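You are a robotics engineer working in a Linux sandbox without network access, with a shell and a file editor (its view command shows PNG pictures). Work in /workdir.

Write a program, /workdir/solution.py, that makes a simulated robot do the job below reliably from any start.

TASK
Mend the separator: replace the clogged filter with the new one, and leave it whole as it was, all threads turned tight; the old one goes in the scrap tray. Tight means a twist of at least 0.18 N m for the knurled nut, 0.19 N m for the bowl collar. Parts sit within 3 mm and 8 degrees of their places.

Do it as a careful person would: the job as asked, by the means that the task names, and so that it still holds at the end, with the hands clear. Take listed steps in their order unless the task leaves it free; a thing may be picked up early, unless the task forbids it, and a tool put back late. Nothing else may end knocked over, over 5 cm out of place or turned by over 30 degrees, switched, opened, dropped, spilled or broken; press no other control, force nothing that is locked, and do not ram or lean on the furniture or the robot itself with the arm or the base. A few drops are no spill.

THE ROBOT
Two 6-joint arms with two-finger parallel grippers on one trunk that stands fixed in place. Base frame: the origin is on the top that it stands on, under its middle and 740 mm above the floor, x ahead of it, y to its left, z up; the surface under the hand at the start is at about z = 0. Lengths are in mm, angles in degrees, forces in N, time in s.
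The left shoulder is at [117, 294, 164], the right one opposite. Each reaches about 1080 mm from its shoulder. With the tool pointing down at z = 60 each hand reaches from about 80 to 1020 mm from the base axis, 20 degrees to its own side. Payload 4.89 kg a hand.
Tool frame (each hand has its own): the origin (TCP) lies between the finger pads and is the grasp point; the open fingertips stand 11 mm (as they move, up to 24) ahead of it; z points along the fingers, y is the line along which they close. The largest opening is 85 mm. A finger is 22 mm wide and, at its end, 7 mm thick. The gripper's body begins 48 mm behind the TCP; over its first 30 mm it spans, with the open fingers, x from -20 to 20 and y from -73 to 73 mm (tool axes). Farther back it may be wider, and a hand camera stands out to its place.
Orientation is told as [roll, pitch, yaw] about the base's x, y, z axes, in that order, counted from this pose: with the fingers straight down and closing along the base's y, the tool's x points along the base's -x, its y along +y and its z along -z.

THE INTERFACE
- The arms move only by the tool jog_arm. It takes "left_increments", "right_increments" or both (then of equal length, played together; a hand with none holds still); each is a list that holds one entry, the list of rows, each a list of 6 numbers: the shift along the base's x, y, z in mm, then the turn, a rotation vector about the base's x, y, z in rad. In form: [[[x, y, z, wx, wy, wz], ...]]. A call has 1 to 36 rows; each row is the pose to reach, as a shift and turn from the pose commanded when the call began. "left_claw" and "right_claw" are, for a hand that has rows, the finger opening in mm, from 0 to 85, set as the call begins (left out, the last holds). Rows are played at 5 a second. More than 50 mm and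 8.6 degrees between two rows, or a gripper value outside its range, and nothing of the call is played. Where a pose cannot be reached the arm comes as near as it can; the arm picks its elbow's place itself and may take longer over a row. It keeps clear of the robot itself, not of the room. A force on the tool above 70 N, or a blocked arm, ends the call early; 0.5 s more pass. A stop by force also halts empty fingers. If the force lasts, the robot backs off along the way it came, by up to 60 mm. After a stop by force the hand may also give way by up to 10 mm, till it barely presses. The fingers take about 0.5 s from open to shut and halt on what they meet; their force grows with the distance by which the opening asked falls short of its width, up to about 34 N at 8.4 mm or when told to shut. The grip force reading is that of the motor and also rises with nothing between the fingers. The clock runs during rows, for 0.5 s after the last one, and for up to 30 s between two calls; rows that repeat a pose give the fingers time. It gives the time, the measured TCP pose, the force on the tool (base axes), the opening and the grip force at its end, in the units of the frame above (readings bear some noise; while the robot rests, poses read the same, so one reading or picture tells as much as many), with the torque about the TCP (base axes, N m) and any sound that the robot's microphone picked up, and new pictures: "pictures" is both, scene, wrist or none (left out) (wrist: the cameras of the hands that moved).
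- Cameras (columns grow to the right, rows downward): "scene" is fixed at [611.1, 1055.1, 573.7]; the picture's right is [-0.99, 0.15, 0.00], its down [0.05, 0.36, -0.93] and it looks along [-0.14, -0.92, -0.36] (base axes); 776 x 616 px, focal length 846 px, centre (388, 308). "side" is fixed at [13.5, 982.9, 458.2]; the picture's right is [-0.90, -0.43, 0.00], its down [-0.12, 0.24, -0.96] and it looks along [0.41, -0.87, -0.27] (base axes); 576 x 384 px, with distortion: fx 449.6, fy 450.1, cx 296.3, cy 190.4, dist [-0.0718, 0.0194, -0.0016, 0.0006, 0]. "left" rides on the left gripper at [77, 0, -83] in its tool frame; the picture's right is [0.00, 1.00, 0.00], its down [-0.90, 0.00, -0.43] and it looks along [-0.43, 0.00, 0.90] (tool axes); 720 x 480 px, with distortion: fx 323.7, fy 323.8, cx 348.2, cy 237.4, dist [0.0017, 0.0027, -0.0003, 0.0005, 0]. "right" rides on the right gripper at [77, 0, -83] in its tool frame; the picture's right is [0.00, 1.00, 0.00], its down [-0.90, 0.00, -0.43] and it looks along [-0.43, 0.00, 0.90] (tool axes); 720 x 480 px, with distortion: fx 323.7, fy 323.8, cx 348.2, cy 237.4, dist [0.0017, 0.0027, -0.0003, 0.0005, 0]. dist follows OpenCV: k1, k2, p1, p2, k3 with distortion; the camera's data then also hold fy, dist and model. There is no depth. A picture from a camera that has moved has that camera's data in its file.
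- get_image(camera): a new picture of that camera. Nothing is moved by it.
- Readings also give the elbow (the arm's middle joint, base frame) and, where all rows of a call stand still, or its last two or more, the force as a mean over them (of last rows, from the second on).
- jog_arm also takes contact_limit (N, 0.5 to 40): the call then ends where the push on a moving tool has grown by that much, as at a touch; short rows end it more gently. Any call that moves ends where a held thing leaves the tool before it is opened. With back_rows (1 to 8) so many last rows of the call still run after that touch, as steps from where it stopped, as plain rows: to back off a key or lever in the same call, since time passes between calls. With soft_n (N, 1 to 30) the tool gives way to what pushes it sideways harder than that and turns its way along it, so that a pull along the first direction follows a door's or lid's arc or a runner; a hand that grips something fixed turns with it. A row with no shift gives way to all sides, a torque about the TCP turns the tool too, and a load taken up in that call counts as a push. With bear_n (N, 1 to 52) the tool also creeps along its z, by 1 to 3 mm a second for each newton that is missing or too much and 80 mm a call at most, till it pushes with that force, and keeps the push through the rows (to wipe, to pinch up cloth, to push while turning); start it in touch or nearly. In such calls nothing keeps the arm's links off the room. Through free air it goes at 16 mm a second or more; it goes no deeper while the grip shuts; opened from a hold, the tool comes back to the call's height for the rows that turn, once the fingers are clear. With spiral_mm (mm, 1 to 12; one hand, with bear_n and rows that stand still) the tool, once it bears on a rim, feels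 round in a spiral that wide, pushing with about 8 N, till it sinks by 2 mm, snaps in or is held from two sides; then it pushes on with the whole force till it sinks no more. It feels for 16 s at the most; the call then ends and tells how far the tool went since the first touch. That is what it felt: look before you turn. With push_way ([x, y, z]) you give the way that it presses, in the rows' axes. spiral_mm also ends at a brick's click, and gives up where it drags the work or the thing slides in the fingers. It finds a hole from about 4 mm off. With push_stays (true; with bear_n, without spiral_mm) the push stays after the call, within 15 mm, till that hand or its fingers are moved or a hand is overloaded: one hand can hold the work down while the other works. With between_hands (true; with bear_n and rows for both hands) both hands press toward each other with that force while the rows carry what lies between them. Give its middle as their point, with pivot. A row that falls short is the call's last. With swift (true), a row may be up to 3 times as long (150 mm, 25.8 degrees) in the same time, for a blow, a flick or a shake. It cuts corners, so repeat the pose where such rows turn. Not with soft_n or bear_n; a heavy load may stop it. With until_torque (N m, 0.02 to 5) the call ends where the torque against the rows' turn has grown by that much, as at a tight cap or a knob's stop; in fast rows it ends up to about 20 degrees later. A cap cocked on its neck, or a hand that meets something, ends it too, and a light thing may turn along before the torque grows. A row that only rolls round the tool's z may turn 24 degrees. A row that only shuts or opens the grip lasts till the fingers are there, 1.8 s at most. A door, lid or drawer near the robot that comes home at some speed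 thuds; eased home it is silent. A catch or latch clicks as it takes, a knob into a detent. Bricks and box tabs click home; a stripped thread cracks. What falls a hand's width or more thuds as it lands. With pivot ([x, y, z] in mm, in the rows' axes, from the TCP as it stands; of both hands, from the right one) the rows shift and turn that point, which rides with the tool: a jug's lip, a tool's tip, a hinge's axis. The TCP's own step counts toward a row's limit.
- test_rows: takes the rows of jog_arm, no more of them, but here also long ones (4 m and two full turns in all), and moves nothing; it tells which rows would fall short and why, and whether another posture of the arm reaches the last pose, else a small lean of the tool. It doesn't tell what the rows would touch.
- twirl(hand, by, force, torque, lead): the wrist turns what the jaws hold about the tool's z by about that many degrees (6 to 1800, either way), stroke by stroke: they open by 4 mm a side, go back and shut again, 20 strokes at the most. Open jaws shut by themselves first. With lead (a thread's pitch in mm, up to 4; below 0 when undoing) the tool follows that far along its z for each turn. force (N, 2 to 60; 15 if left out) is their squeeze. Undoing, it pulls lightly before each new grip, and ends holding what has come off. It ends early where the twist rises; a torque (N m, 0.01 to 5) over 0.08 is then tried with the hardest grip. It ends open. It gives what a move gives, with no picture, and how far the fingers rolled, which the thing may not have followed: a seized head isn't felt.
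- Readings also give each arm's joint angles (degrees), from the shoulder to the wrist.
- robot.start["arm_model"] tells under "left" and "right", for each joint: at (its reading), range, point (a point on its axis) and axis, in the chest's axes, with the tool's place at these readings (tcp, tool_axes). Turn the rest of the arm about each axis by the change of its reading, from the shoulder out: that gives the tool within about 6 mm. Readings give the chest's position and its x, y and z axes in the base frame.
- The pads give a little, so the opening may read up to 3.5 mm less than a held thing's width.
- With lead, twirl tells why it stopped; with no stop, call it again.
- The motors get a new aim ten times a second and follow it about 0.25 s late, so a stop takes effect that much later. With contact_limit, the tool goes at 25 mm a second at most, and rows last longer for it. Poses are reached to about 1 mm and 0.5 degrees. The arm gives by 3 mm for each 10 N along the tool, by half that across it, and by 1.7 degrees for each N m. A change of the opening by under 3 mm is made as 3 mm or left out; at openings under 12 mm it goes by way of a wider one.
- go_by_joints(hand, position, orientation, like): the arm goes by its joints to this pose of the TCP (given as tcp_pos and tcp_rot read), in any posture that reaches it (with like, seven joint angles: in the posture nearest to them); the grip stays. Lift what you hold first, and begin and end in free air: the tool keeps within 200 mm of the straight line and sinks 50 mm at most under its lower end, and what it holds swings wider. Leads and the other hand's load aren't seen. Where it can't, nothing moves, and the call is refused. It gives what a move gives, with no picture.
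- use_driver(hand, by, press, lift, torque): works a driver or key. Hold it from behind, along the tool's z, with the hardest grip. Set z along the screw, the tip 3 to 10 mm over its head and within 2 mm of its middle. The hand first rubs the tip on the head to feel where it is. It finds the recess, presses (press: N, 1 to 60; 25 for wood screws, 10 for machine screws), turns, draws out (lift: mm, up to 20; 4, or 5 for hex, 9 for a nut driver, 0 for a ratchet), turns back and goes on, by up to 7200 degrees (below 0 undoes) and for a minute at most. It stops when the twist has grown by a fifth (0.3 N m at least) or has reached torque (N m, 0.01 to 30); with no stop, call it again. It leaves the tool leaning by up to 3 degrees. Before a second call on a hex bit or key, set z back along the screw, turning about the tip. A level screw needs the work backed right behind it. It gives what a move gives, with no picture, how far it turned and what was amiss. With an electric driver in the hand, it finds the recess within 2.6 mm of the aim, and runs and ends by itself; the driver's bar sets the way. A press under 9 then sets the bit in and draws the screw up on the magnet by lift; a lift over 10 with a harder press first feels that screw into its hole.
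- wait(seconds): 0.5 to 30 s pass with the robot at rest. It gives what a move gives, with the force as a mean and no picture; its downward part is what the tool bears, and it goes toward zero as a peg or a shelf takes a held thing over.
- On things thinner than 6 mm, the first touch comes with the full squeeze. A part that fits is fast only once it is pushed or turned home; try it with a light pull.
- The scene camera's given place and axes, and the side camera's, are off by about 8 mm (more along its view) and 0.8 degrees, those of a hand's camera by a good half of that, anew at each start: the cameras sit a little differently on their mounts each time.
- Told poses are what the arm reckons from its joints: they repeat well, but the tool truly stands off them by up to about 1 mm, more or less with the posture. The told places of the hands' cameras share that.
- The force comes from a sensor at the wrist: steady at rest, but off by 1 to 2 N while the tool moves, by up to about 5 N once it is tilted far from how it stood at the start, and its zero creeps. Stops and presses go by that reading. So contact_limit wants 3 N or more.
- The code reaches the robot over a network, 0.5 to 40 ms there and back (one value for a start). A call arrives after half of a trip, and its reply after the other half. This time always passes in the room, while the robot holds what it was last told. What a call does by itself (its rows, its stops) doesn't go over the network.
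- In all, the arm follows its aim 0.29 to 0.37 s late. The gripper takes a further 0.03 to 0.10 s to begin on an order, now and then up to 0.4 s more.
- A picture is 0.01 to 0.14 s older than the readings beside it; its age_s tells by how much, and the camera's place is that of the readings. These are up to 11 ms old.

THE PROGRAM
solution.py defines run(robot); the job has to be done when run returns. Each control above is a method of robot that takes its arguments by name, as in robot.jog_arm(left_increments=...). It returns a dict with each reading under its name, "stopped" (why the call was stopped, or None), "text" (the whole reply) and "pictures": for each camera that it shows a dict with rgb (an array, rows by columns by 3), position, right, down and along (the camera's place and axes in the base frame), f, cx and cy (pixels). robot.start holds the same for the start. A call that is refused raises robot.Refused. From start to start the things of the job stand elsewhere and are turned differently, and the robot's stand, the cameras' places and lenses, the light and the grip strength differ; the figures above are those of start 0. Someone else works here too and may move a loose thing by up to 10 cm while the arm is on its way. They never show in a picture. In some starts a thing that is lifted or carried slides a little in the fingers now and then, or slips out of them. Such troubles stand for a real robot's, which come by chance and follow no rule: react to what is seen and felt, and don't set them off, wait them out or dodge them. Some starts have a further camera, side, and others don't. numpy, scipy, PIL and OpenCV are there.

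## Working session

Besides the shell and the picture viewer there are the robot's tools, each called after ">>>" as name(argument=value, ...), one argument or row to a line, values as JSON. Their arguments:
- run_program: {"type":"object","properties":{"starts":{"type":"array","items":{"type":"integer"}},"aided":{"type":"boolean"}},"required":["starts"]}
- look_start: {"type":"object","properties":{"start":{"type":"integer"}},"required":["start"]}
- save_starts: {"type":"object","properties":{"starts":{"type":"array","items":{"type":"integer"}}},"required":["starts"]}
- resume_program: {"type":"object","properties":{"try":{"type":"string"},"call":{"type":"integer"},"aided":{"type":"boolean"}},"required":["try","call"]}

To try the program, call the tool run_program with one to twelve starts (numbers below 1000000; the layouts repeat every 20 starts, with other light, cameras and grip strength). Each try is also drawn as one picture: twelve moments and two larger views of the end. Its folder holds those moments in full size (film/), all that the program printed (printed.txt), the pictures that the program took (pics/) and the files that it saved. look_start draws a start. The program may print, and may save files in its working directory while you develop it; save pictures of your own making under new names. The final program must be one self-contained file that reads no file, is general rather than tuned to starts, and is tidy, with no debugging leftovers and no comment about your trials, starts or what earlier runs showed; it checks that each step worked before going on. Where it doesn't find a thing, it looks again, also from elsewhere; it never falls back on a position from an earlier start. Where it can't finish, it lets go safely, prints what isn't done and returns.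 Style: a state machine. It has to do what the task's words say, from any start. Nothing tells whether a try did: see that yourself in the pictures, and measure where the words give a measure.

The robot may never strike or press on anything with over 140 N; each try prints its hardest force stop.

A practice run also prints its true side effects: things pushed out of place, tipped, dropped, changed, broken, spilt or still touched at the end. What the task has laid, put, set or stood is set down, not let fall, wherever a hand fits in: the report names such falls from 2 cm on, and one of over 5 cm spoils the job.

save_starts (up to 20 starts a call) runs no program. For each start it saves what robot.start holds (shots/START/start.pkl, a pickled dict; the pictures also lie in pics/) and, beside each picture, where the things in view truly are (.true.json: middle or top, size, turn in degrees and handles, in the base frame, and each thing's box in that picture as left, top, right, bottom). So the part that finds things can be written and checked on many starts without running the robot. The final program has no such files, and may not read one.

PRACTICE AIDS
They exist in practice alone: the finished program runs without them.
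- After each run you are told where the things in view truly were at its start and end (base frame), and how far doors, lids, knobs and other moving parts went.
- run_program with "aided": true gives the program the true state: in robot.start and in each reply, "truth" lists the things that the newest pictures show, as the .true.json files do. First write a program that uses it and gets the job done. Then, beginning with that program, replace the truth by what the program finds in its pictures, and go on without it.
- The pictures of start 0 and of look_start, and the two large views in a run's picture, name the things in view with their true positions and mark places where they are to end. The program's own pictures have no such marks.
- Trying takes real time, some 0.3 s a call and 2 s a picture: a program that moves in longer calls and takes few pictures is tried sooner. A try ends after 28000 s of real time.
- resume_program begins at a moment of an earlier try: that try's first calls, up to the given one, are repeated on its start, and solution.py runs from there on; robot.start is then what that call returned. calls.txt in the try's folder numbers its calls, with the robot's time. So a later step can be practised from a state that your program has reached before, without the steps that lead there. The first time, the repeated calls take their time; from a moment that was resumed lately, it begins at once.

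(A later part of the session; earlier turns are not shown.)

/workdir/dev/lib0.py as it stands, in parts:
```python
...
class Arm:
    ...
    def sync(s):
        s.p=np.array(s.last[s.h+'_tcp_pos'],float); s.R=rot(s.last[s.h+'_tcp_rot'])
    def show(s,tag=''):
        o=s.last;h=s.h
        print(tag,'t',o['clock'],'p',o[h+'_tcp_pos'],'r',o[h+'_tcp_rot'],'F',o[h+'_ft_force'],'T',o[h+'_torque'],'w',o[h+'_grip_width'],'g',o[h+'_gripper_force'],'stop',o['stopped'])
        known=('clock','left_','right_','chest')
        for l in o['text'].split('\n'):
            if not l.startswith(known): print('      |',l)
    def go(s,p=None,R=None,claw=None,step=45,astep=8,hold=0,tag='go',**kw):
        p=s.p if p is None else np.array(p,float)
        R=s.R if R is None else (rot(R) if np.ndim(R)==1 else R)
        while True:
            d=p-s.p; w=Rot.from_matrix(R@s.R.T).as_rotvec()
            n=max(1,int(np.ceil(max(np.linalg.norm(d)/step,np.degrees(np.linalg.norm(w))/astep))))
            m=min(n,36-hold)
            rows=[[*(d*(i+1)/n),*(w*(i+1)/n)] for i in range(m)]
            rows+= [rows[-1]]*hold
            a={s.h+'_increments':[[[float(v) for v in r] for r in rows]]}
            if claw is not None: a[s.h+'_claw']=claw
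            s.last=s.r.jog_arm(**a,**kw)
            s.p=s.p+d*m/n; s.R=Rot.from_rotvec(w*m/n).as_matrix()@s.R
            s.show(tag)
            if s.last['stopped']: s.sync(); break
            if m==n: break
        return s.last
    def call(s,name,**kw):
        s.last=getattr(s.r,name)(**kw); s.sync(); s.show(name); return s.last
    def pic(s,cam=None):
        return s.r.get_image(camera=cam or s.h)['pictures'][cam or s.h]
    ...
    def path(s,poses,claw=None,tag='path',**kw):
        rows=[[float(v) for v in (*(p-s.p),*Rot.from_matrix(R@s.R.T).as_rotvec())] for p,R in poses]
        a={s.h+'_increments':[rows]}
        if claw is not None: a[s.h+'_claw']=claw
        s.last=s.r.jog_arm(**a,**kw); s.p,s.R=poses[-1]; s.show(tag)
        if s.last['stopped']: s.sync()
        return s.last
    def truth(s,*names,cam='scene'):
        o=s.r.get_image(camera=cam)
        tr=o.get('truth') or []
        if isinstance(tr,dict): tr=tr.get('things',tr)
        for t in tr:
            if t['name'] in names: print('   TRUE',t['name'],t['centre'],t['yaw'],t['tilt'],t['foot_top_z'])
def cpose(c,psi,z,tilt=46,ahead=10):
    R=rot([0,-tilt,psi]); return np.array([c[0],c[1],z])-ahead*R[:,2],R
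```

>>> run_program(
  starts=[0],
  aided=true,
)

```text
start 0: the program ran to its end; ended at 69 s after 41 calls; force stops 0; side effects: none; picture: runs/003_start0/film.png
truly, at the start (base frame, mm): vane ring middle [290.0, 145.0, 72.0], turned -90.0 degrees; new filter middle [166.0, 42.0, 22.0], turned 57.0 degrees; baffle disc middle [290.0, 145.0, 108.0], turned -86.0 degrees; separator bowl middle [290.0, 145.0, 108.0], turned -90.0 degrees; knurled nut middle [290.0, 145.0, 119.0], turned -90.0 degrees; bowl collar middle [290.0, 145.0, 62.0], turned -90.0 degrees; clogged filter middle [290.0, 145.0, 90.0], turned -90.0 degrees; trap scrap top [251.0, -43.0, 12.0], turned 168.0 degrees; separator leaflet middle [551.0, 160.0, 133.0], turned -89.0 degrees; separator head middle [290.0, 145.0, 68.0], turned -90.0 degrees; scrap tray middle [251.0, -43.0, 19.0], turned 168.0 degrees; work board middle [290.0, 145.0, 4.0], turned -90.0 degrees
truly, at the end (base frame, mm): vane ring middle [289.0, 145.0, 72.0], turned -90.0 degrees; new filter middle [166.0, 42.0, 22.0], turned 58.0 degrees; baffle disc middle [289.0, 145.0, 108.0], turned -86.0 degrees; separator bowl middle [290.0, 145.0, 108.0], turned -90.0 degrees; knurled nut middle [289.0, 145.0, 119.0], turned -90.0 degrees; bowl collar middle [289.0, 145.0, 64.0], turned 28.0 degrees; clogged filter middle [289.0, 145.0, 90.0], turned -90.0 degrees; trap scrap top [251.0, -43.0, 12.0], turned 168.0 degrees; separator head middle [289.0, 145.0, 68.0], turned -90.0 degrees; work board middle [290.0, 145.0, 4.0], turned -90.0 degrees; scrap tray middle [251.0, -43.0, 19.0], turned 168.0 degrees; separator leaflet middle [551.0, 160.0, 133.0], turned -89.0 degrees
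ath t 41.3 p [294.8, 138.0, 74.6] r [-0.7, -46.2, 120.5] F [7.2, 1.2, 2.4] T [-0.05, 0.09, 0.17] w 57.0 g 34.0 stop None
      | right joints allow a turn about the tool's z of: [250.0, -90.0]
   TRUE separator bowl [290.0, 145.0, 108.0] -90.0 0 [62.0, 153.0]
   TRUE bowl collar [290.0, 145.0, 63.0] 149.0 0 [53.0, 72.0]
go t 43.2 p [294.8, 138.0, 74.6] r [-0.7, -46.2, 120.5] F [2.3, 2.2, -0.6] T [-0.15, 0.3, 0.23] w 72.0 g 0.1 stop None
      | right joints allow a turn about the tool's z of: [250.0, -90.0]
path t 46.9 p [283.0, 144.8, 73.1] r [0.5, -46.0, -0.1] F [-2.4, -1.0, 2.0] T [0.13, -0.03, 0.08] w 72.0 g 0.1 stop None
      | right joints allow a turn about the tool's z of: [110.0, -240.0]
go t 48.4 p [282.8, 145.2, 73.5] r [0.1, -46.0, 0.2] F [-1.4, 2.8, 3.9] T [0.11, -0.03, 0.13] w 57.0 g 33.7 stop None
      | right joints allow a turn about the tool's z of: [110.0, -240.0]
path t 52.1 p [294.6, 138.5, 74.9] r [-0.7, -46.1, 120.4] F [3.5, 1.2, 4.5] T [-0.12, 0.09, 0.16] w 57.0 g 33.9 stop None
      | right joints allow a turn about the tool's z of: [250.0, -90.0]
   TRUE separator bowl [290.0, 145.0, 108.0] -90.0 0 [62.0, 153.0]
   TRUE bowl collar [290.0, 145.0, 64.0] -92.0 0 [54.0, 73.0]
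go t 54.1 p [294.6, 138.5, 74.9] r [-0.7, -46.1, 120.5] F [2.0, 1.8, -0.9] T [-0.08, 0.29, 0.19] w 72.0 g 0.0 stop None
      | right joints allow a turn about the tool's z of: [250.0, -90.0]
path t 57.8 p [281.9, 144.9, 73.2] r [0.1, -46.0, 0.0] F [-2.5, -0.3, 2.4] T [0.06, 0.01, 0.02] w 72.0 g 0.0 stop None
      | right joints allow a turn about the tool's z of: [110.0, -240.0]
go t 59.5 p [281.9, 145.2, 73.3] r [0.2, -45.9, 0.0] F [-5.6, 0.2, 2.2] T [0.07, -0.05, 0.01] w 57.0 g 33.7 stop None
      | right joints allow a turn about the tool's z of: [110.0, -240.0]
path t 63.2 p [294.7, 138.0, 74.9] r [0.0, -46.2, 119.9] F [4.0, 3.4, 4.8] T [-0.32, 0.29, 0.22] w 57.0 g 33.8 stop None
      | right joints allow a turn about the tool's z of: [250.0, -90.0]
   TRUE separator bowl [290.0, 145.0, 108.0] -90.0 0 [62.0, 153.0]
   TRUE bowl collar [289.0, 145.0, 64.0] 28.0 0 [55.0, 74.0]
go t 65.2 p [294.8, 138.0, 74.9] r [0.0, -46.2, 120.0] F [2.1, 3.3, -0.5] T [-0.26, 0.27, 0.27] w 72.0 g 0.1 stop None
      | right joints allow a turn about the tool's z of: [250.0, -90.0]
path t 68.9 p [282.6, 144.8, 73.2] r [0.1, -46.0, -0.1] F [-2.7, -0.6, 2.5] T [0.08, 0.0, 0.06] w 72.0 g 0.0 stop None
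      | right joints allow a turn about the tool's z of: [110.0, -240.0]
```

```bash
cd /workdir; grep -v "joints allow" runs/003_start0/printed.txt | head -48 | cut -c1-220; ls runs/003_start0/pics | tr '\n' ' '
```

```text
<class 'list'> [{'name': 'vane ring', 'centre': [290.0, 145.0, 72.0], 'size': [27.0, 27.0, 8.0], 'yaw': -90.0, 'tilt': 0, 'foot_top_z': [68.0, 76.0]}, {'name': 'new filter', 'centre': [166.0, 42.0, 22.0], 'size': [26.0, 
go t 1.9 p [189.7, 145.0, 250.1] r [0.0, 0.0, -0.1] F [-0.6, 0.1, 0.4] T [0.0, -0.09, 0.0] w 85.1 g 0.0 stop None
go t 3.9 p [232.2, 144.9, 122.3] r [-0.1, -45.8, -0.1] F [-2.4, -0.4, 2.5] T [0.07, 0.04, 0.04] w 85.1 g 0.1 stop None
go t 8.0 p [283.1, 145.2, 74.1] r [0.0, -45.9, -0.1] F [-3.0, -1.1, 2.2] T [0.13, -0.06, 0.11] w 85.1 g 0.0 stop None
wait t 9.0 p [283.1, 145.2, 74.2] r [0.0, -45.9, -0.1] F [-2.9, -1.1, 2.1] T [0.13, -0.08, 0.11] w 85.1 g 0.1 stop None
wait t 10.0 p [283.1, 145.2, 74.2] r [0.0, -45.9, -0.1] F [-3.0, -1.0, 2.1] T [0.12, -0.08, 0.09] w 85.1 g 0.1 stop None
wait t 11.0 p [283.1, 145.2, 74.2] r [0.0, -45.9, -0.1] F [-3.1, -1.1, 2.1] T [0.12, -0.09, 0.11] w 85.1 g 0.1 stop None
wait t 12.1 p [283.1, 145.2, 74.1] r [0.0, -45.9, -0.1] F [-2.9, -1.2, 2.0] T [0.15, -0.08, 0.13] w 85.1 g 0.0 stop None
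go t 13.8 p [283.1, 145.2, 74.2] r [0.0, -45.9, -0.1] F [-3.2, -1.0, 2.3] T [0.13, -0.07, 0.1] w 62.4 g 0.1 stop None
go t 15.5 p [282.9, 145.4, 74.3] r [0.0, -45.9, -0.1] F [-2.6, -1.2, 5.0] T [0.09, -0.02, 0.1] w 57.0 g 33.8 stop None
   TRUE bowl collar [290.0, 145.0, 62.0] -90.0 0 [52.0, 71.0]
path t 16.8 p [282.9, 145.3, 74.3] r [-0.1, -45.9, 0.5] F [-2.6, 4.0, 5.6] T [-0.01, 0.0, -0.17] w 57.0 g 33.4 stop None
path t 18.1 p [282.9, 145.2, 74.3] r [-0.3, -45.9, 1.7] F [-2.0, 4.2, 4.4] T [0.03, -0.01, -0.17] w 57.0 g 33.9 stop None
path t 19.4 p [282.9, 145.0, 74.3] r [-0.3, -46.1, 2.7] F [-2.6, 1.6, 5.3] T [-0.18, 0.04, -0.22] w 57.0 g 33.4 stop None
path t 20.7 p [282.9, 144.7, 74.2] r [-0.2, -46.2, 4.6] F [-2.2, 5.0, 4.9] T [-0.22, -0.01, -0.2] w 57.0 g 34.0 stop None
path t 22.0 p [282.7, 144.1, 74.3] r [-0.3, -46.3, 8.2] F [-1.0, 3.0, 5.0] T [-0.05, 0.14, 0.04] w 57.0 g 33.3 stop None
path t 23.4 p [282.8, 143.6, 74.4] r [-0.3, -46.2, 12.1] F [-2.0, -0.4, 4.8] T [-0.03, -0.17, -0.02] w 57.0 g 33.6 stop None
path t 24.6 p [283.0, 143.0, 74.4] r [-0.3, -46.3, 16.0] F [-2.4, -1.3, 6.8] T [-0.05, 0.04, -0.04] w 57.0 g 33.2 stop None
path t 26.0 p [283.5, 142.0, 74.5] r [-0.2, -46.2, 24.1] F [-1.5, -0.2, 8.7] T [-0.25, -0.05, -0.13] w 57.0 g 33.7 stop None
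path t 27.3 p [283.8, 141.0, 74.5] r [-0.2, -46.3, 32.1] F [-1.0, -0.3, 8.7] T [-0.13, 0.07, -0.19] w 57.0 g 33.4 stop None
   TRUE separator bowl [290.0, 145.0, 108.0] -90.0 0 [62.0, 153.0]
   TRUE bowl collar [290.0, 145.0, 62.0] -58.0 0 [52.0, 71.0]
path t 30.2 p [294.9, 138.0, 75.3] r [-0.6, -46.1, 120.2] F [7.0, 1.9, 3.6] T [-0.04, 0.11, 0.18] w 57.0 g 33.9 stop None
   TRUE separator bowl [290.0, 145.0, 108.0] -90.0 0 [62.0, 153.0]
   TRUE bowl collar [290.0, 145.0, 62.0] 30.0 0 [53.0, 72.0]
go t 32.1 p [295.0, 138.0, 75.3] r [-0.6, -46.1, 120.3] F [2.4, 2.6, -1.0] T [-0.17, 0.34, 0.26] w 72.0 g 0.0 stop None
path t 35.9 p [282.6, 144.2, 72.7] r [0.0, -46.1, 0.1] F [-2.7, -0.8, 2.4] T [0.11, -0.02, 0.07] w 72.0 g 0.1 stop None
go t 37.4 p [282.4, 145.3, 73.1] r [0.2, -46.1, -0.1] F [-2.5, -0.5, 2.1] T [0.1, -0.06, 0.07] w 57.0 g 33.7 stop None
path t 41.3 p [294.8, 138.0, 74.6] r [-0.7, -46.2, 120.5] F [7.2, 1.2, 2.4] T [-0.05, 0.09, 0.17] w 57.0 g 34.0 stop None
   TRUE separator bowl [290.0, 145.0, 108.0] -90.0 0 [62.0, 153.0]
   TRUE bowl collar [290.0, 145.0, 63.0] 149.0 0 [53.0, 72.0]
go t 43.2 p [294.8, 138.0, 74.6] r [-0.7, -46.2, 120.5] F [2.3, 2.2, -0.6] T [-0.15, 0.3, 0.23] w 72.0 g 0.1 stop None
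path t 46.9 p [283.0, 144.8, 73.1] r [0.5, -46.0, -0.1] F [-2.4, -1.0, 2.0] T [0.13, -0.03, 0.08] w 72.0 g 0.1 stop None
go t 48.4 p [282.8, 145.2, 73.5] r [0.1, -46.0, 0.2] F [-1.4, 2.8, 3.9] T [0.11, -0.03, 0.13] w 57.0 g 33.7 stop None
path t 52.1 p [294.6, 138.5, 74.9] r [-0.7, -46.1, 120.4] F [3.5, 1.2, 4.5] T [-0.12, 0.09, 0.16] w 57.0 g 33.9 stop None
   TRUE separator bowl [290.0, 145.0, 108.0] -90.0 0 [62.0, 153.0]
   TRUE bowl collar [290.0, 145.0, 64.0] -92.0 0 [54.0, 73.0]
go t 54.1 p [294.6, 138.5, 74.9] r [-0.7, -46.1, 120.5] F [2.0, 1.8, -0.9] T [-0.08, 0.29, 0.19] w 72.0 g 0.0 stop None
path t 57.8 p [281.9, 144.9, 73.2] r [0.1, -46.0, 0.0] F [-2.5, -0.3, 2.4] T [0.06, 0.01, 0.02] w 72.0 g 0.0 stop None
go t 59.5 p [281.9, 145.2, 73.3] r [0.2, -45.9, 0.0] F [-5.6, 0.2, 2.2] T [0.07, -0.05, 0.01] w 57.0 g 33.7 stop None
path t 63.2 p [294.7, 138.0, 74.9] r [0.0, -46.2, 119.9] F [4.0, 3.4, 4.8] T [-0.32, 0.29, 0.22] w 57.0 g 33.8 stop None
   TRUE separator bowl [290.0, 145.0, 108.0] -90.0 0 [62.0, 153.0]
   TRUE bowl collar [289.0, 145.0, 64.0] 28.0 0 [55.0, 74.0]
go t 65.2 p [294.8, 138.0, 74.9] r [0.0, -46.2, 120.0] F [2.1, 3.3, -0.5] T [-0.26, 0.27, 0.27] w 72.0 g 0.1 stop None
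path t 68.9 p [282.6, 144.8, 73.2] r [0.1, -46.0, -0.1] F [-2.7, -0.6, 2.5] T [0.08, 0.0, 0.06] w 72.0 g 0.0 stop None
000_left.json 000_left.png 000_right.json 000_right.png 000_scene.json 000_scene.png 000_side.json 000_side.png 005_right.json 005_right.png 013_right.json 013_right.png 014_scene.json 014_scene.png 026_scene.json 026_scene.png 028_scene.json 028_scene.png 035_scene.json 035_scene.png 042_scene.json 042_scene.png 049_scene.json 049_scene.png 
```

```bash
cd /workdir; cat > dev/mont.py <<'EOF'
import sys
from PIL import Image
# usage: mont.py out cols scale  file[:l,t,r,b][:r] ...
out,cols,sc=sys.argv[1],int(sys.argv[2]),float(sys.argv[3])
ims=[]
for a in sys.argv[4:]:
    f=a.split(':'); im=Image.open(f[0]).convert('RGB')
    if len(f)>1 and f[1]: im=im.crop(tuple(map(int,f[1].split(','))))
    if len(f)>2: im=im.rotate(180)
    ims.append(im.resize((int(im.width*sc),int(im.height*sc)),Image.LANCZOS))
w=max(i.width for i in ims);h=max(i.height for i in ims)
M=Image.new('RGB',(w*cols,h*((len(ims)+cols-1)//cols)))
for k,i in enumerate(ims): M.paste(i,((k%cols)*w,(k//cols)*h))
M.save(out)
EOF
p=runs/003_start0/pics; python3 dev/mont.py v.png 2 1.8 $p/013_right.png:150,150,550,480:r $p/014_scene.png:450,190,776,520 $p/026_scene.png:450,190,776,520 $p/049_scene.png:450,190,776,520
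```

```text
(no output)
```

View /workdir/v.png

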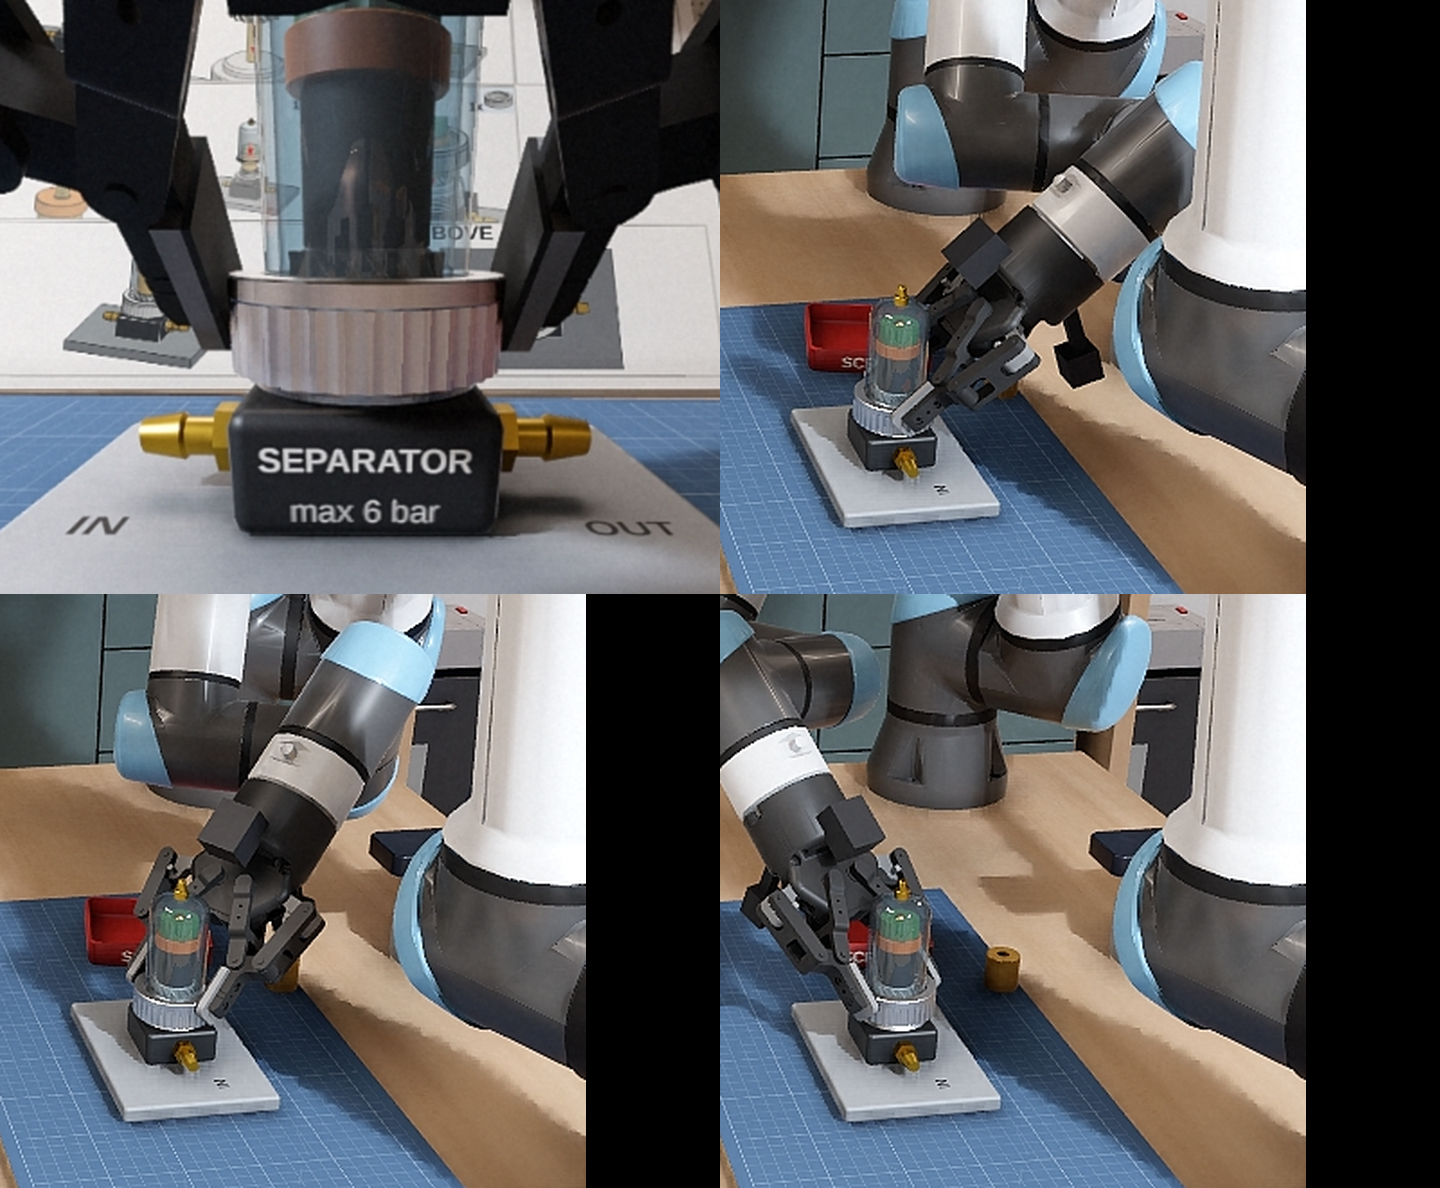

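```bash
cd /workdir; sed -i "s/if not l.startswith(known): print/if not l.startswith(known) and 'joints allow' not in l: print/" dev/lib0.py; cat dev/lib0.py > solution.py; cat >> solution.py <<'EOF'
def run(robot):
    A=Arm(robot,'right')
    c=np.array([289.5,145,0.])
    z=68
    for k in range(8):
        A.path([cpose(c,0,z)]*2,claw=72)
        A.go(claw=0,hold=2)
        A.path([cpose(c,psi,z+psi/180) for psi in np.linspace(8,120,15)]+[cpose(c,120,z+.67)]*2,tag='turned')
        z+=.67
        f0=A.last['right_ft_force'][2]
        A.path([cpose(c,120,z+2)]*3,tag='pull')
        f1=A.last['right_ft_force'][2]
        A.truth('bowl collar','separator bowl','separator head')
        A.path([cpose(c,120,z)]*2)
        A.go(claw=72,hold=2)
        A.path([cpose(c,psi,z) for psi in np.linspace(112,0,15)])
EOF
```

```text
(no output)
```

>>> resume_program(
  try="003_start0",
  call=41,
  aided=true,
)

```text
start 0: the program ran to its end; ended at 187 s after 64 calls; force stops 0; side effects: none; picture: runs/004_start0/film.png
truly, at the start (base frame, mm): vane ring middle [290.0, 145.0, 72.0], turned -90.0 degrees; new filter middle [166.0, 42.0, 22.0], turned 57.0 degrees; baffle disc middle [290.0, 145.0, 108.0], turned -86.0 degrees; separator bowl middle [290.0, 145.0, 108.0], turned -90.0 degrees; knurled nut middle [290.0, 145.0, 119.0], turned -90.0 degrees; bowl collar middle [290.0, 145.0, 62.0], turned -90.0 degrees; clogged filter middle [290.0, 145.0, 90.0], turned -90.0 degrees; trap scrap top [251.0, -43.0, 12.0], turned 168.0 degrees; separator leaflet middle [551.0, 160.0, 133.0], turned -89.0 degrees; separator head middle [290.0, 145.0, 68.0], turned -90.0 degrees; scrap tray middle [251.0, -43.0, 19.0], turned 168.0 degrees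; work board middle [290.0, 145.0, 4.0], turned -90.0 degrees
truly, at the end (base frame, mm): vane ring middle [288.0, 145.0, 72.0], turned -90.0 degrees; new filter middle [166.0, 42.0, 22.0], turned 58.0 degrees; baffle disc middle [288.0, 145.0, 108.0], turned -86.0 degrees; separator bowl middle [289.0, 145.0, 108.0], turned -90.0 degrees; knurled nut middle [288.0, 145.0, 119.0], turned -90.0 degrees; bowl collar middle [288.0, 145.0, 68.0], turned -93.0 degrees; clogged filter middle [288.0, 145.0, 90.0], turned -90.0 degrees; trap scrap top [251.0, -43.0, 12.0], turned 168.0 degrees; separator head middle [288.0, 145.0, 68.0], turned -90.0 degrees; work board middle [290.0, 145.0, 4.0], turned -90.0 degrees; scrap tray middle [251.0, -43.0, 19.0], turned 168.0 degrees; separator leaflet middle [551.0, 160.0, 133.0], turned -89.0 degrees
0, 145.0, 68.0] -90.0 0 [8.0, 127.0]
path t 153.1 p [293.4, 138.4, 79.1] r [-0.5, -46.3, 120.6] F [2.0, 3.3, -1.0] T [-0.15, 0.32, 0.26] w 57.0 g 33.3 stop None
go t 154.6 p [293.4, 138.3, 78.8] r [-0.2, -46.1, 120.3] F [1.3, 3.2, -1.7] T [-0.14, 0.26, 0.19] w 72.0 g 0.1 stop None
path t 158.3 p [281.9, 144.9, 78.8] r [-0.1, -46.4, 0.1] F [-2.8, -0.6, 2.3] T [0.1, -0.02, 0.05] w 72.0 g 0.1 stop None
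path t 159.4 p [282.1, 144.9, 78.7] r [-0.1, -46.3, 0.1] F [-2.7, -0.6, 2.2] T [0.1, -0.04, 0.06] w 72.0 g 0.0 stop None
go t 160.9 p [282.0, 144.9, 78.9] r [-0.1, -46.4, 0.1] F [-2.8, -0.3, 2.1] T [0.06, -0.09, 0.02] w 57.0 g 32.9 stop None
turned t 165.0 p [293.3, 138.7, 80.0] r [-0.1, -46.4, 120.4] F [1.8, 3.1, -0.6] T [-0.16, 0.27, 0.26] w 57.0 g 33.4 stop None
pull t 166.3 p [293.0, 138.7, 81.4] r [-0.1, -46.3, 120.3] F [1.8, 2.9, -1.8] T [-0.14, 0.3, 0.23] w 57.0 g 33.6 stop None
   TRUE separator bowl [289.0, 145.0, 108.0] -90.0 0 [62.0, 153.0]
   TRUE bowl collar [288.0, 145.0, 69.0] 147.0 0 [59.0, 79.0]
   TRUE separator head [288.0, 145.0, 68.0] -90.0 0 [8.0, 127.0]
path t 167.5 p [293.1, 138.7, 80.0] r [-0.2, -46.5, 120.4] F [1.8, 2.6, 1.6] T [-0.05, 0.31, 0.24] w 57.0 g 34.0 stop None
go t 169.0 p [293.2, 138.4, 79.6] r [0.2, -46.1, 120.1] F [2.0, 2.6, -1.1] T [-0.14, 0.31, 0.23] w 72.0 g 0.1 stop None
path t 172.8 p [282.0, 144.8, 79.4] r [-0.1, -46.3, 0.2] F [-3.0, -0.7, 2.6] T [0.11, -0.02, 0.08] w 72.0 g 0.0 stop None
path t 173.9 p [281.9, 144.8, 79.5] r [-0.1, -46.2, 0.2] F [-2.9, -0.6, 2.6] T [0.09, -0.01, 0.06] w 72.0 g 0.1 stop None
go t 175.4 p [281.8, 145.0, 79.7] r [0.0, -46.2, 0.2] F [-3.3, -1.4, 2.0] T [0.18, -0.15, 0.13] w 57.0 g 33.6 stop None
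turned t 179.5 p [293.3, 139.0, 80.6] r [-0.2, -46.4, 120.4] F [1.8, 2.7, 1.9] T [-0.03, 0.37, 0.16] w 57.0 g 33.1 stop None
pull t 180.8 p [293.1, 138.7, 82.1] r [-0.3, -46.1, 120.3] F [1.9, 2.1, -1.4] T [-0.09, 0.28, 0.2] w 57.0 g 33.3 stop None
   TRUE separator bowl [289.0, 145.0, 108.0] -90.0 0 [62.0, 153.0]
   TRUE bowl collar [288.0, 145.0, 69.0] -93.0 1 [59.0, 79.0]
   TRUE separator head [288.0, 145.0, 68.0] -90.0 0 [8.0, 127.0]
path t 181.9 p [293.3, 138.9, 80.8] r [-0.2, -46.3, 120.2] F [2.3, 2.4, 1.6] T [-0.06, 0.42, 0.23] w 57.0 g 33.8 stop None
go t 183.4 p [293.3, 138.7, 80.5] r [-0.2, -46.3, 120.2] F [2.3, 2.3, -1.2] T [-0.1, 0.33, 0.24] w 72.0 g 0.0 stop None
path t 187.2 p [282.2, 145.3, 79.9] r [0.0, -46.0, 0.0] F [-2.8, -0.6, 2.0] T [0.1, -0.06, 0.05] w 72.0 g 0.0 stop None
```

```bash
cd /workdir; grep -E "turned|pull|collar" runs/004_start0/printed.txt | cut -c1-130
```

```text
turned t 75.6 p [294.2, 138.5, 76.3] r [0.0, -46.3, 120.1] F [7.0, 3.6, 1.3] T [-0.33, 0.35, 0.21] w 57.0 g 33.8 stop None
pull t 76.9 p [294.2, 138.5, 76.3] r [0.0, -46.3, 120.1] F [8.3, 4.1, -4.2] T [-0.25, 0.31, 0.22] w 57.0 g 34.1 stop None
   TRUE bowl collar [289.0, 145.0, 65.0] 148.0 0 [55.0, 74.0]
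turned t 90.8 p [294.1, 138.1, 76.9] r [-0.2, -46.3, 120.3] F [6.8, 3.7, 1.9] T [-0.41, 0.31, 0.22] w 57.0 g 33.8 stop None
pull t 92.1 p [294.1, 138.1, 76.9] r [-0.2, -46.3, 120.3] F [8.2, 4.1, -3.8] T [-0.34, 0.32, 0.25] w 57.0 g 33.9 stop None
   TRUE bowl collar [289.0, 145.0, 66.0] -92.0 0 [56.0, 75.0]
turned t 106.0 p [293.9, 138.6, 77.9] r [-0.1, -46.3, 120.2] F [6.7, 3.5, 2.1] T [-0.32, 0.32, 0.22] w 57.0 g 34.0 stop None
pull t 107.3 p [293.8, 138.6, 77.9] r [-0.1, -46.3, 120.2] F [8.2, 4.2, -3.7] T [-0.25, 0.31, 0.22] w 57.0 g 33.3 stop None
   TRUE bowl collar [289.0, 145.0, 66.0] 27.0 0 [57.0, 76.0]
turned t 121.4 p [293.6, 138.6, 78.6] r [-0.3, -46.2, 120.4] F [4.3, 2.2, 2.2] T [-0.14, 0.25, 0.08] w 57.0 g 32.9 stop None
pull t 122.7 p [293.6, 138.6, 78.6] r [-0.3, -46.2, 120.4] F [5.8, 2.7, -3.2] T [-0.1, 0.21, 0.09] w 57.0 g 34.1 stop None
   TRUE bowl collar [289.0, 145.0, 67.0] 147.0 0 [57.0, 76.0]
turned t 136.3 p [293.5, 138.8, 79.1] r [0.0, -46.3, 120.3] F [1.4, 3.9, 2.4] T [-0.27, 0.27, 0.2] w 57.0 g 33.7 stop None
pull t 137.6 p [293.5, 138.8, 79.2] r [0.0, -46.3, 120.3] F [2.4, 2.6, -4.6] T [-0.18, 0.26, 0.21] w 57.0 g 33.4 stop None
   TRUE bowl collar [289.0, 145.0, 68.0] -93.0 0 [58.0, 77.0]
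turned t 150.7 p [293.2, 138.3, 78.8] r [-0.5, -46.3, 120.6] F [1.5, 3.5, -0.7] T [-0.1, 0.28, 0.19] w 57.0 g 33.2 stop None
pull t 152.0 p [293.2, 138.4, 80.6] r [-0.5, -46.2, 120.6] F [2.4, 3.1, -1.4] T [-0.18, 0.34, 0.28] w 57.0 g 33.5 stop None
   TRUE bowl collar [288.0, 145.0, 69.0] 27.0 0 [60.0, 79.0]
turned t 165.0 p [293.3, 138.7, 80.0] r [-0.1, -46.4, 120.4] F [1.8, 3.1, -0.6] T [-0.16, 0.27, 0.26] w 57.0 g 33.4 stop None
pull t 166.3 p [293.0, 138.7, 81.4] r [-0.1, -46.3, 120.3] F [1.8, 2.9, -1.8] T [-0.14, 0.3, 0.23] w 57.0 g 33.6 stop None
   TRUE bowl collar [288.0, 145.0, 69.0] 147.0 0 [59.0, 79.0]
turned t 179.5 p [293.3, 139.0, 80.6] r [-0.2, -46.4, 120.4] F [1.8, 2.7, 1.9] T [-0.03, 0.37, 0.16] w 57.0 g 33.1 stop None
pull t 180.8 p [293.1, 138.7, 82.1] r [-0.3, -46.1, 120.3] F [1.9, 2.1, -1.4] T [-0.09, 0.28, 0.2] w 57.0 g 33.3 stop None
   TRUE bowl collar [288.0, 145.0, 69.0] -93.0 1 [59.0, 79.0]
```

```bash
cd /workdir; tail -2 runs/004_start0/calls.txt; cat dev/lib0.py > solution.py; cat >> solution.py <<'EOF'
def run(robot):
    A=Arm(robot,'right')
    c=np.array([288.3,145,0.])
    A.go(A.p-60*A.R[:,2],claw=85)
    A.go(A.p+[0,0,90])
    A.go([c[0],c[1],200],[0,0,0])
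    A.go([c[0],c[1],120],claw=60,step=10,hold=2); A.pic()
    A.go(claw=0,hold=3); A.pic()
    A.go([c[0],c[1],124],step=1,hold=2)
    A.go([c[0],c[1],140],step=3,hold=2)
    A.go([c[0],c[1],215],step=8,hold=2); A.pic()
    A.truth('bowl collar','separator bowl','separator head')
    A.go([c[0],c[1]+150,215],step=20)
    A.go([c[0],c[1]+150,85],step=20)
    A.go([c[0],c[1]+150,55],step=2,contact_limit=5); A.pic()
    A.truth('bowl collar','separator bowl','separator head')
    A.go(claw=60,hold=2)
    A.go(A.p+[0,0,120]);A.pic()
    A.truth('bowl collar','separator bowl','separator head')
    A.go([c[0],c[1],190],hold=2);A.pic()
    A.go([c[0],c[1],138],claw=45,step=10,hold=2); A.pic()
    A.go(claw=0,hold=3); A.pic()
    A.call('twirl',hand='right',by=-1800,force=25,lead=-1.25)
    A.truth('knurled nut','baffle disc','separator head'); A.pic()
EOF
```

```text
104 183.4 s jog_arm
105 187.2 s jog_arm
```

>>> resume_program(
  try="004_start0",
  call=105,
  aided=true,
)

```text
start 0: the program ran to its end; ended at 220 s after 30 calls; force stops 0; side effects: none; picture: runs/005_start0/film.png
truly, at the start (base frame, mm): vane ring middle [290.0, 145.0, 72.0], turned -90.0 degrees; new filter middle [166.0, 42.0, 22.0], turned 57.0 degrees; baffle disc middle [290.0, 145.0, 108.0], turned -86.0 degrees; separator bowl middle [290.0, 145.0, 108.0], turned -90.0 degrees; knurled nut middle [290.0, 145.0, 119.0], turned -90.0 degrees; bowl collar middle [290.0, 145.0, 62.0], turned -90.0 degrees; clogged filter middle [290.0, 145.0, 90.0], turned -90.0 degrees; trap scrap top [251.0, -43.0, 12.0], turned 168.0 degrees; separator leaflet middle [551.0, 160.0, 133.0], turned -89.0 degrees; separator head middle [290.0, 145.0, 68.0], turned -90.0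 degrees; scrap tray middle [251.0, -43.0, 19.0], turned 168.0 degrees; work board middle [290.0, 145.0, 4.0], turned -90.0 degrees
truly, at the end (base frame, mm): vane ring middle [288.0, 145.0, 72.0], turned -90.0 degrees; new filter middle [166.0, 42.0, 22.0], turned 58.0 degrees; baffle disc middle [288.0, 145.0, 108.0], turned -86.0 degrees; separator bowl middle [289.0, 294.0, 54.0], turned -90.0 degrees; knurled nut middle [288.0, 145.0, 119.0], turned -90.0 degrees; bowl collar middle [289.0, 294.0, 18.0], turned -93.0 degrees; clogged filter middle [288.0, 145.0, 90.0], turned -90.0 degrees; trap scrap top [251.0, -43.0, 12.0], turned 168.0 degrees; separator head middle [288.0, 145.0, 68.0], turned -90.0 degrees; work board middle [290.0, 145.0, 4.0], turned -90.0 degrees; scrap tray middle [251.0, -43.0, 19.0], turned 168.0 degrees; separator leaflet middle [551.0, 160.0, 133.0], turned -89.0 degrees
.1, -1.2] T [0.02, -0.02, -0.01] w 41.9 g 33.8 stop None
   TRUE separator bowl [288.0, 144.0, 202.0] -90.0 0 [157.0, 248.0]
   TRUE bowl collar [288.0, 145.0, 156.0] -93.0 0 [146.0, 166.0]
   TRUE separator head [288.0, 145.0, 68.0] -90.0 0 [8.0, 127.0]
go t 205.5 p [288.6, 294.4, 214.7] r [0.0, -0.3, 0.2] F [-0.2, 1.0, -0.4] T [-0.16, -0.05, 0.01] w 41.9 g 34.1 stop None
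go t 207.0 p [288.8, 294.3, 156.0] r [0.0, -0.3, 0.2] F [0.4, 0.0, -0.5] T [0.0, 0.06, 0.02] w 41.9 g 33.7 stop None
      | right hand out of reach, approached as far as the arm can: row 4 (row 4: the arm would meet the other arm; short by 15.0 mm and 0.0 degrees)
go t 208.1 p [288.8, 294.5, 155.0] r [0.0, -0.3, 0.2] F [-0.4, 0.1, -0.4] T [-0.01, -0.06, 0.03] w 41.9 g 33.3 stop None
      | right hand out of reach, approached as far as the arm can: row 2 (row 2: the arm would meet the other arm; short by 3.0 mm and 0.0 degrees)
   TRUE separator bowl [289.0, 294.0, 142.0] -90.0 0 [96.0, 188.0]
   TRUE bowl collar [288.0, 295.0, 96.0] -93.0 0 [86.0, 106.0]
   TRUE separator head [288.0, 145.0, 68.0] -90.0 0 [8.0, 127.0]
go t 209.7 p [288.0, 294.4, 155.4] r [0.0, -0.3, 0.2] F [0.1, 0.1, -0.5] T [-0.02, 0.01, 0.01] w 59.5 g 0.1 stop None
      | heard: thud
go t 211.0 p [288.2, 294.6, 253.0] r [0.0, -0.3, 0.2] F [-0.9, 0.1, -0.5] T [-0.01, -0.14, 0.0] w 60.2 g 0.0 stop None
      | right hand out of reach, approached as far as the arm can: row 3 (row 3: the arm would meet the other arm; short by 22.0 mm and 0.0 degrees)
   TRUE separator bowl [289.0, 294.0, 54.0] -90.0 0 [8.0, 99.0]
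   TRUE bowl collar [289.0, 294.0, 18.0] -93.0 0 [8.0, 27.0]
   TRUE separator head [288.0, 145.0, 68.0] -90.0 0 [8.0, 127.0]
go t 213.0 p [287.8, 144.3, 267.9] r [0.0, -0.3, 0.2] F [-0.7, 0.6, 0.0] T [-0.08, -0.11, 0.0] w 59.5 g 0.0 stop None
go t 215.3 p [288.2, 144.3, 215.7] r [0.0, -0.3, 0.2] F [0.4, 0.0, 0.3] T [-0.01, 0.05, 0.01] w 44.8 g 0.0 stop None
go t 217.2 p [288.2, 144.3, 215.8] r [0.0, -0.3, 0.2] F [0.3, 0.1, 0.1] T [-0.01, 0.04, 0.01] w 0.0 g 27.2 stop None
twirl t 219.4 p [288.2, 144.3, 215.8] r [0.0, -0.3, 0.2] F [0.4, 0.1, 0.1] T [-0.01, 0.05, 0.01] w 0.0 g 26.9 stop the jaws are shut, and hold nothing
      | fingers rolled: 0.0
      | strokes: 0
      | stopped: the jaws are shut, and hold nothing
   TRUE baffle disc [288.0, 145.0, 108.0] -86.0 0 [104.0, 113.0]
   TRUE knurled nut [288.0, 145.0, 119.0] -90.0 0 [113.0, 125.0]
   TRUE separator head [288.0, 145.0, 68.0] -90.0 0 [8.0, 127.0]
```

```bash
cd /workdir; sed -n 105,122p runs/005_start0/calls.txt | tr '\n' ';'; echo; head -12 runs/005_start0/printed.txt | cut -c1-130; python3 - <<'EOF'
s=open('dev/lib0.py').read()
s=s.replace("            if s.last['stopped']: s.sync(); break\n","            if s.last['stopped']: s.sync(); break\n            if 'out of reach' in s.last['text']: raise SystemExit('short')\n")
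open('dev/lib0.py','w').write(s)
EOF
cat dev/lib0.py > solution.py; cat >> solution.py <<'EOF'
def run(robot):
    A=Arm(robot,'right'); L=Arm(robot,'left')
    L.go([450,750,380])
    c=np.array([288.3,145,0.])
    A.go([c[0],c[1]+150,215],step=20)
    A.go([c[0],c[1]+150,85],step=20)
    A.go([c[0],c[1]+150,55],step=2,contact_limit=5); A.pic()
    A.truth('bowl collar','separator bowl','separator head')
    A.go(claw=60,hold=2)
    A.go(A.p+[0,0,120]);A.pic()
    A.truth('bowl collar','separator bowl','separator head')
    A.go([c[0],c[1],190],hold=2);A.pic()
    A.go([c[0],c[1],138],claw=45,step=10,hold=2); A.pic()
    A.go(claw=0,hold=3); A.pic()
    A.call('twirl',hand='right',by=-1800,force=25,lead=-1.25)
    A.truth('knurled nut','baffle disc','separator head'); A.pic()
EOF
```

```text
105 187.2 s jog_arm;106 188.3 s jog_arm;107 189.4 s jog_arm;108 191.3 s jog_arm;109 194.1 s jog_arm;110 194.1 s get_image;111 195.8 s jog_arm;112 195.8 s get_image;113 197.7 s jog_arm;114 200.0 s jog_arm;115 203.2 s jog_arm;116 203.2 s get_image;117 203.2 s get_image;118 205.5 s jog_arm;119 207.0 s jog_arm;120 208.1 s jog_arm;121 208.1 s get_image;122 208.2 s get_image;
go t 188.3 p [238.6, 144.6, 121.6] r [0.0, -46.1, 0.1] F [-2.6, -0.8, 2.5] T [0.13, -0.01, 0.07] w 84.8 g 0.0 stop None
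go t 189.4 p [239.2, 145.1, 211.9] r [0.0, -46.1, 0.1] F [-3.0, -0.5, 2.3] T [0.07, -0.06, 0.03] w 84.8 g 0.1 stop None
go t 191.3 p [287.9, 144.2, 200.5] r [0.0, -0.3, 0.2] F [-0.6, 0.6, 0.7] T [-0.09, -0.09, 0.01] w 84.8 g 0.1 stop None
go t 194.1 p [288.2, 144.4, 120.4] r [0.0, -0.3, 0.2] F [-0.9, 0.2, 0.1] T [-0.03, -0.14, 0.02] w 60.2 g 0.2 stop None
go t 195.8 p [288.3, 144.6, 120.5] r [0.0, -0.3, 0.2] F [-1.0, 0.3, 0.2] T [-0.04, -0.12, 0.02] w 41.9 g 33.8 stop None
go t 197.7 p [288.4, 144.5, 124.5] r [0.0, -0.3, 0.2] F [-0.6, 0.2, -0.3] T [-0.03, -0.1, 0.01] w 41.9 g 33.4 stop None
go t 200.0 p [288.1, 144.5, 140.2] r [0.0, -0.3, 0.2] F [-1.1, 0.3, -1.1] T [-0.04, -0.17, -0.02] w 41.9 g 33.6 stop None
go t 203.2 p [288.2, 144.3, 215.4] r [0.0, -0.3, 0.2] F [-0.1, -0.1, -1.2] T [0.02, -0.02, -0.01] w 41.9 g 33.8 stop None
   TRUE separator bowl [288.0, 144.0, 202.0] -90.0 0 [157.0, 248.0]
   TRUE bowl collar [288.0, 145.0, 156.0] -93.0 0 [146.0, 166.0]
   TRUE separator head [288.0, 145.0, 68.0] -90.0 0 [8.0, 127.0]
go t 205.5 p [288.6, 294.4, 214.7] r [0.0, -0.3, 0.2] F [-0.2, 1.0, -0.4] T [-0.16, -0.05, 0.01] w 41.9 g 34.1 stop None
```

>>> resume_program(
  try="005_start0",
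  call=115,
  aided=true,
)

```text
start 0: the program crashed; ended at 208 s after 2 calls; force stops 0; side effects: trap bowl is still touched; picture: runs/006_start0/film.png
truly, at the start (base frame, mm): vane ring middle [290.0, 145.0, 72.0], turned -90.0 degrees; new filter middle [166.0, 42.0, 22.0], turned 57.0 degrees; baffle disc middle [290.0, 145.0, 108.0], turned -86.0 degrees; separator bowl middle [290.0, 145.0, 108.0], turned -90.0 degrees; knurled nut middle [290.0, 145.0, 119.0], turned -90.0 degrees; bowl collar middle [290.0, 145.0, 62.0], turned -90.0 degrees; clogged filter middle [290.0, 145.0, 90.0], turned -90.0 degrees; trap scrap top [251.0, -43.0, 12.0], turned 168.0 degrees; separator leaflet middle [551.0, 160.0, 133.0], turned -89.0 degrees; separator head middle [290.0, 145.0, 68.0], turned -90.0 degrees; scrap tray middle [251.0, -43.0, 19.0], turned 168.0 degrees; work board middle [290.0, 145.0, 4.0], turned -90.0 degrees
truly, at the end (base frame, mm): vane ring middle [288.0, 145.0, 72.0], turned -90.0 degrees; new filter middle [166.0, 42.0, 22.0], turned 58.0 degrees; baffle disc middle [288.0, 145.0, 108.0], turned -86.0 degrees; separator bowl middle [289.0, 276.0, 202.0], turned -90.0 degrees; knurled nut middle [288.0, 145.0, 119.0], turned -90.0 degrees; bowl collar middle [288.0, 277.0, 155.0], turned -93.0 degrees; clogged filter middle [288.0, 145.0, 90.0], turned -90.0 degrees; trap scrap top [251.0, -43.0, 12.0], turned 168.0 degrees; separator head middle [288.0, 145.0, 68.0], turned -90.0 degrees; work board middle [290.0, 145.0, 4.0], turned -90.0 degrees; separator leaflet middle [551.0, 160.0, 133.0], turned -89.0 degrees; scrap tray middle [251.0, -43.0, 19.0], turned 168.0 degrees
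go t 205.2 p [449.5, 750.0, 379.7] r [-0.2, -0.1, 0.0] F [-0.1, 0.2, -0.1] T [-0.01, 0.02, -0.01] w 85.1 g 0.1 stop None
go t 207.6 p [288.3, 276.6, 214.4] r [0.0, -0.3, 0.2] F [-0.6, 0.2, -1.0] T [-0.04, -0.11, 0.02] w 41.9 g 33.5 stop None
      | right hand out of reach, approached as far as the arm can: row 8 (row 8: the arm would meet the other arm; short by 19.0 mm and 0.0 degrees)
short
```

```bash
cd /workdir; cat dev/lib0.py > solution.py; cat >> solution.py <<'EOF'
def run(robot):
    A=Arm(robot,'right'); L=Arm(robot,'left')
    L.go([620,620,400])
    c=np.array([288.3,145,0.])
    for q in [(290,260),(290,280),(320,280),(320,300),(350,300),(350,330),(380,330),(380,360),(380,400),(200,200),(200,170),(170,145),(150,100),(130,0),(130,-50)]:
        for z in (215,25):
            d=np.array([*q,z])-A.p
            o=robot.test_rows(right_increments=[[[float(d[0]),float(d[1]),0,0,0,0],[*map(float,d),0,0,0]]])
            print(q,z,o['text'][:150].replace('\n',' '))
    b=c+[80,150,0]
    A.go([b[0],b[1],215],step=20)
    A.go([b[0],b[1],85],step=20)
    A.go([b[0],b[1],55],step=2,contact_limit=5); A.pic()
    A.truth('bowl collar','separator bowl','separator head')
    A.go(claw=60,hold=2)
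    A.go(A.p+[0,0,120]);A.pic()
    A.truth('bowl collar','separator bowl','separator head')
    A.go([c[0],c[1],190],hold=2);A.pic()
    A.go([c[0],c[1],138],claw=45,step=10,hold=2); A.pic()
    A.go(claw=0,hold=3); A.pic()
    A.call('twirl',hand='right',by=-1800,force=25,lead=-1.25)
    A.truth('knurled nut','baffle disc','separator head'); A.pic()
EOF
```

```text
(no output)
```

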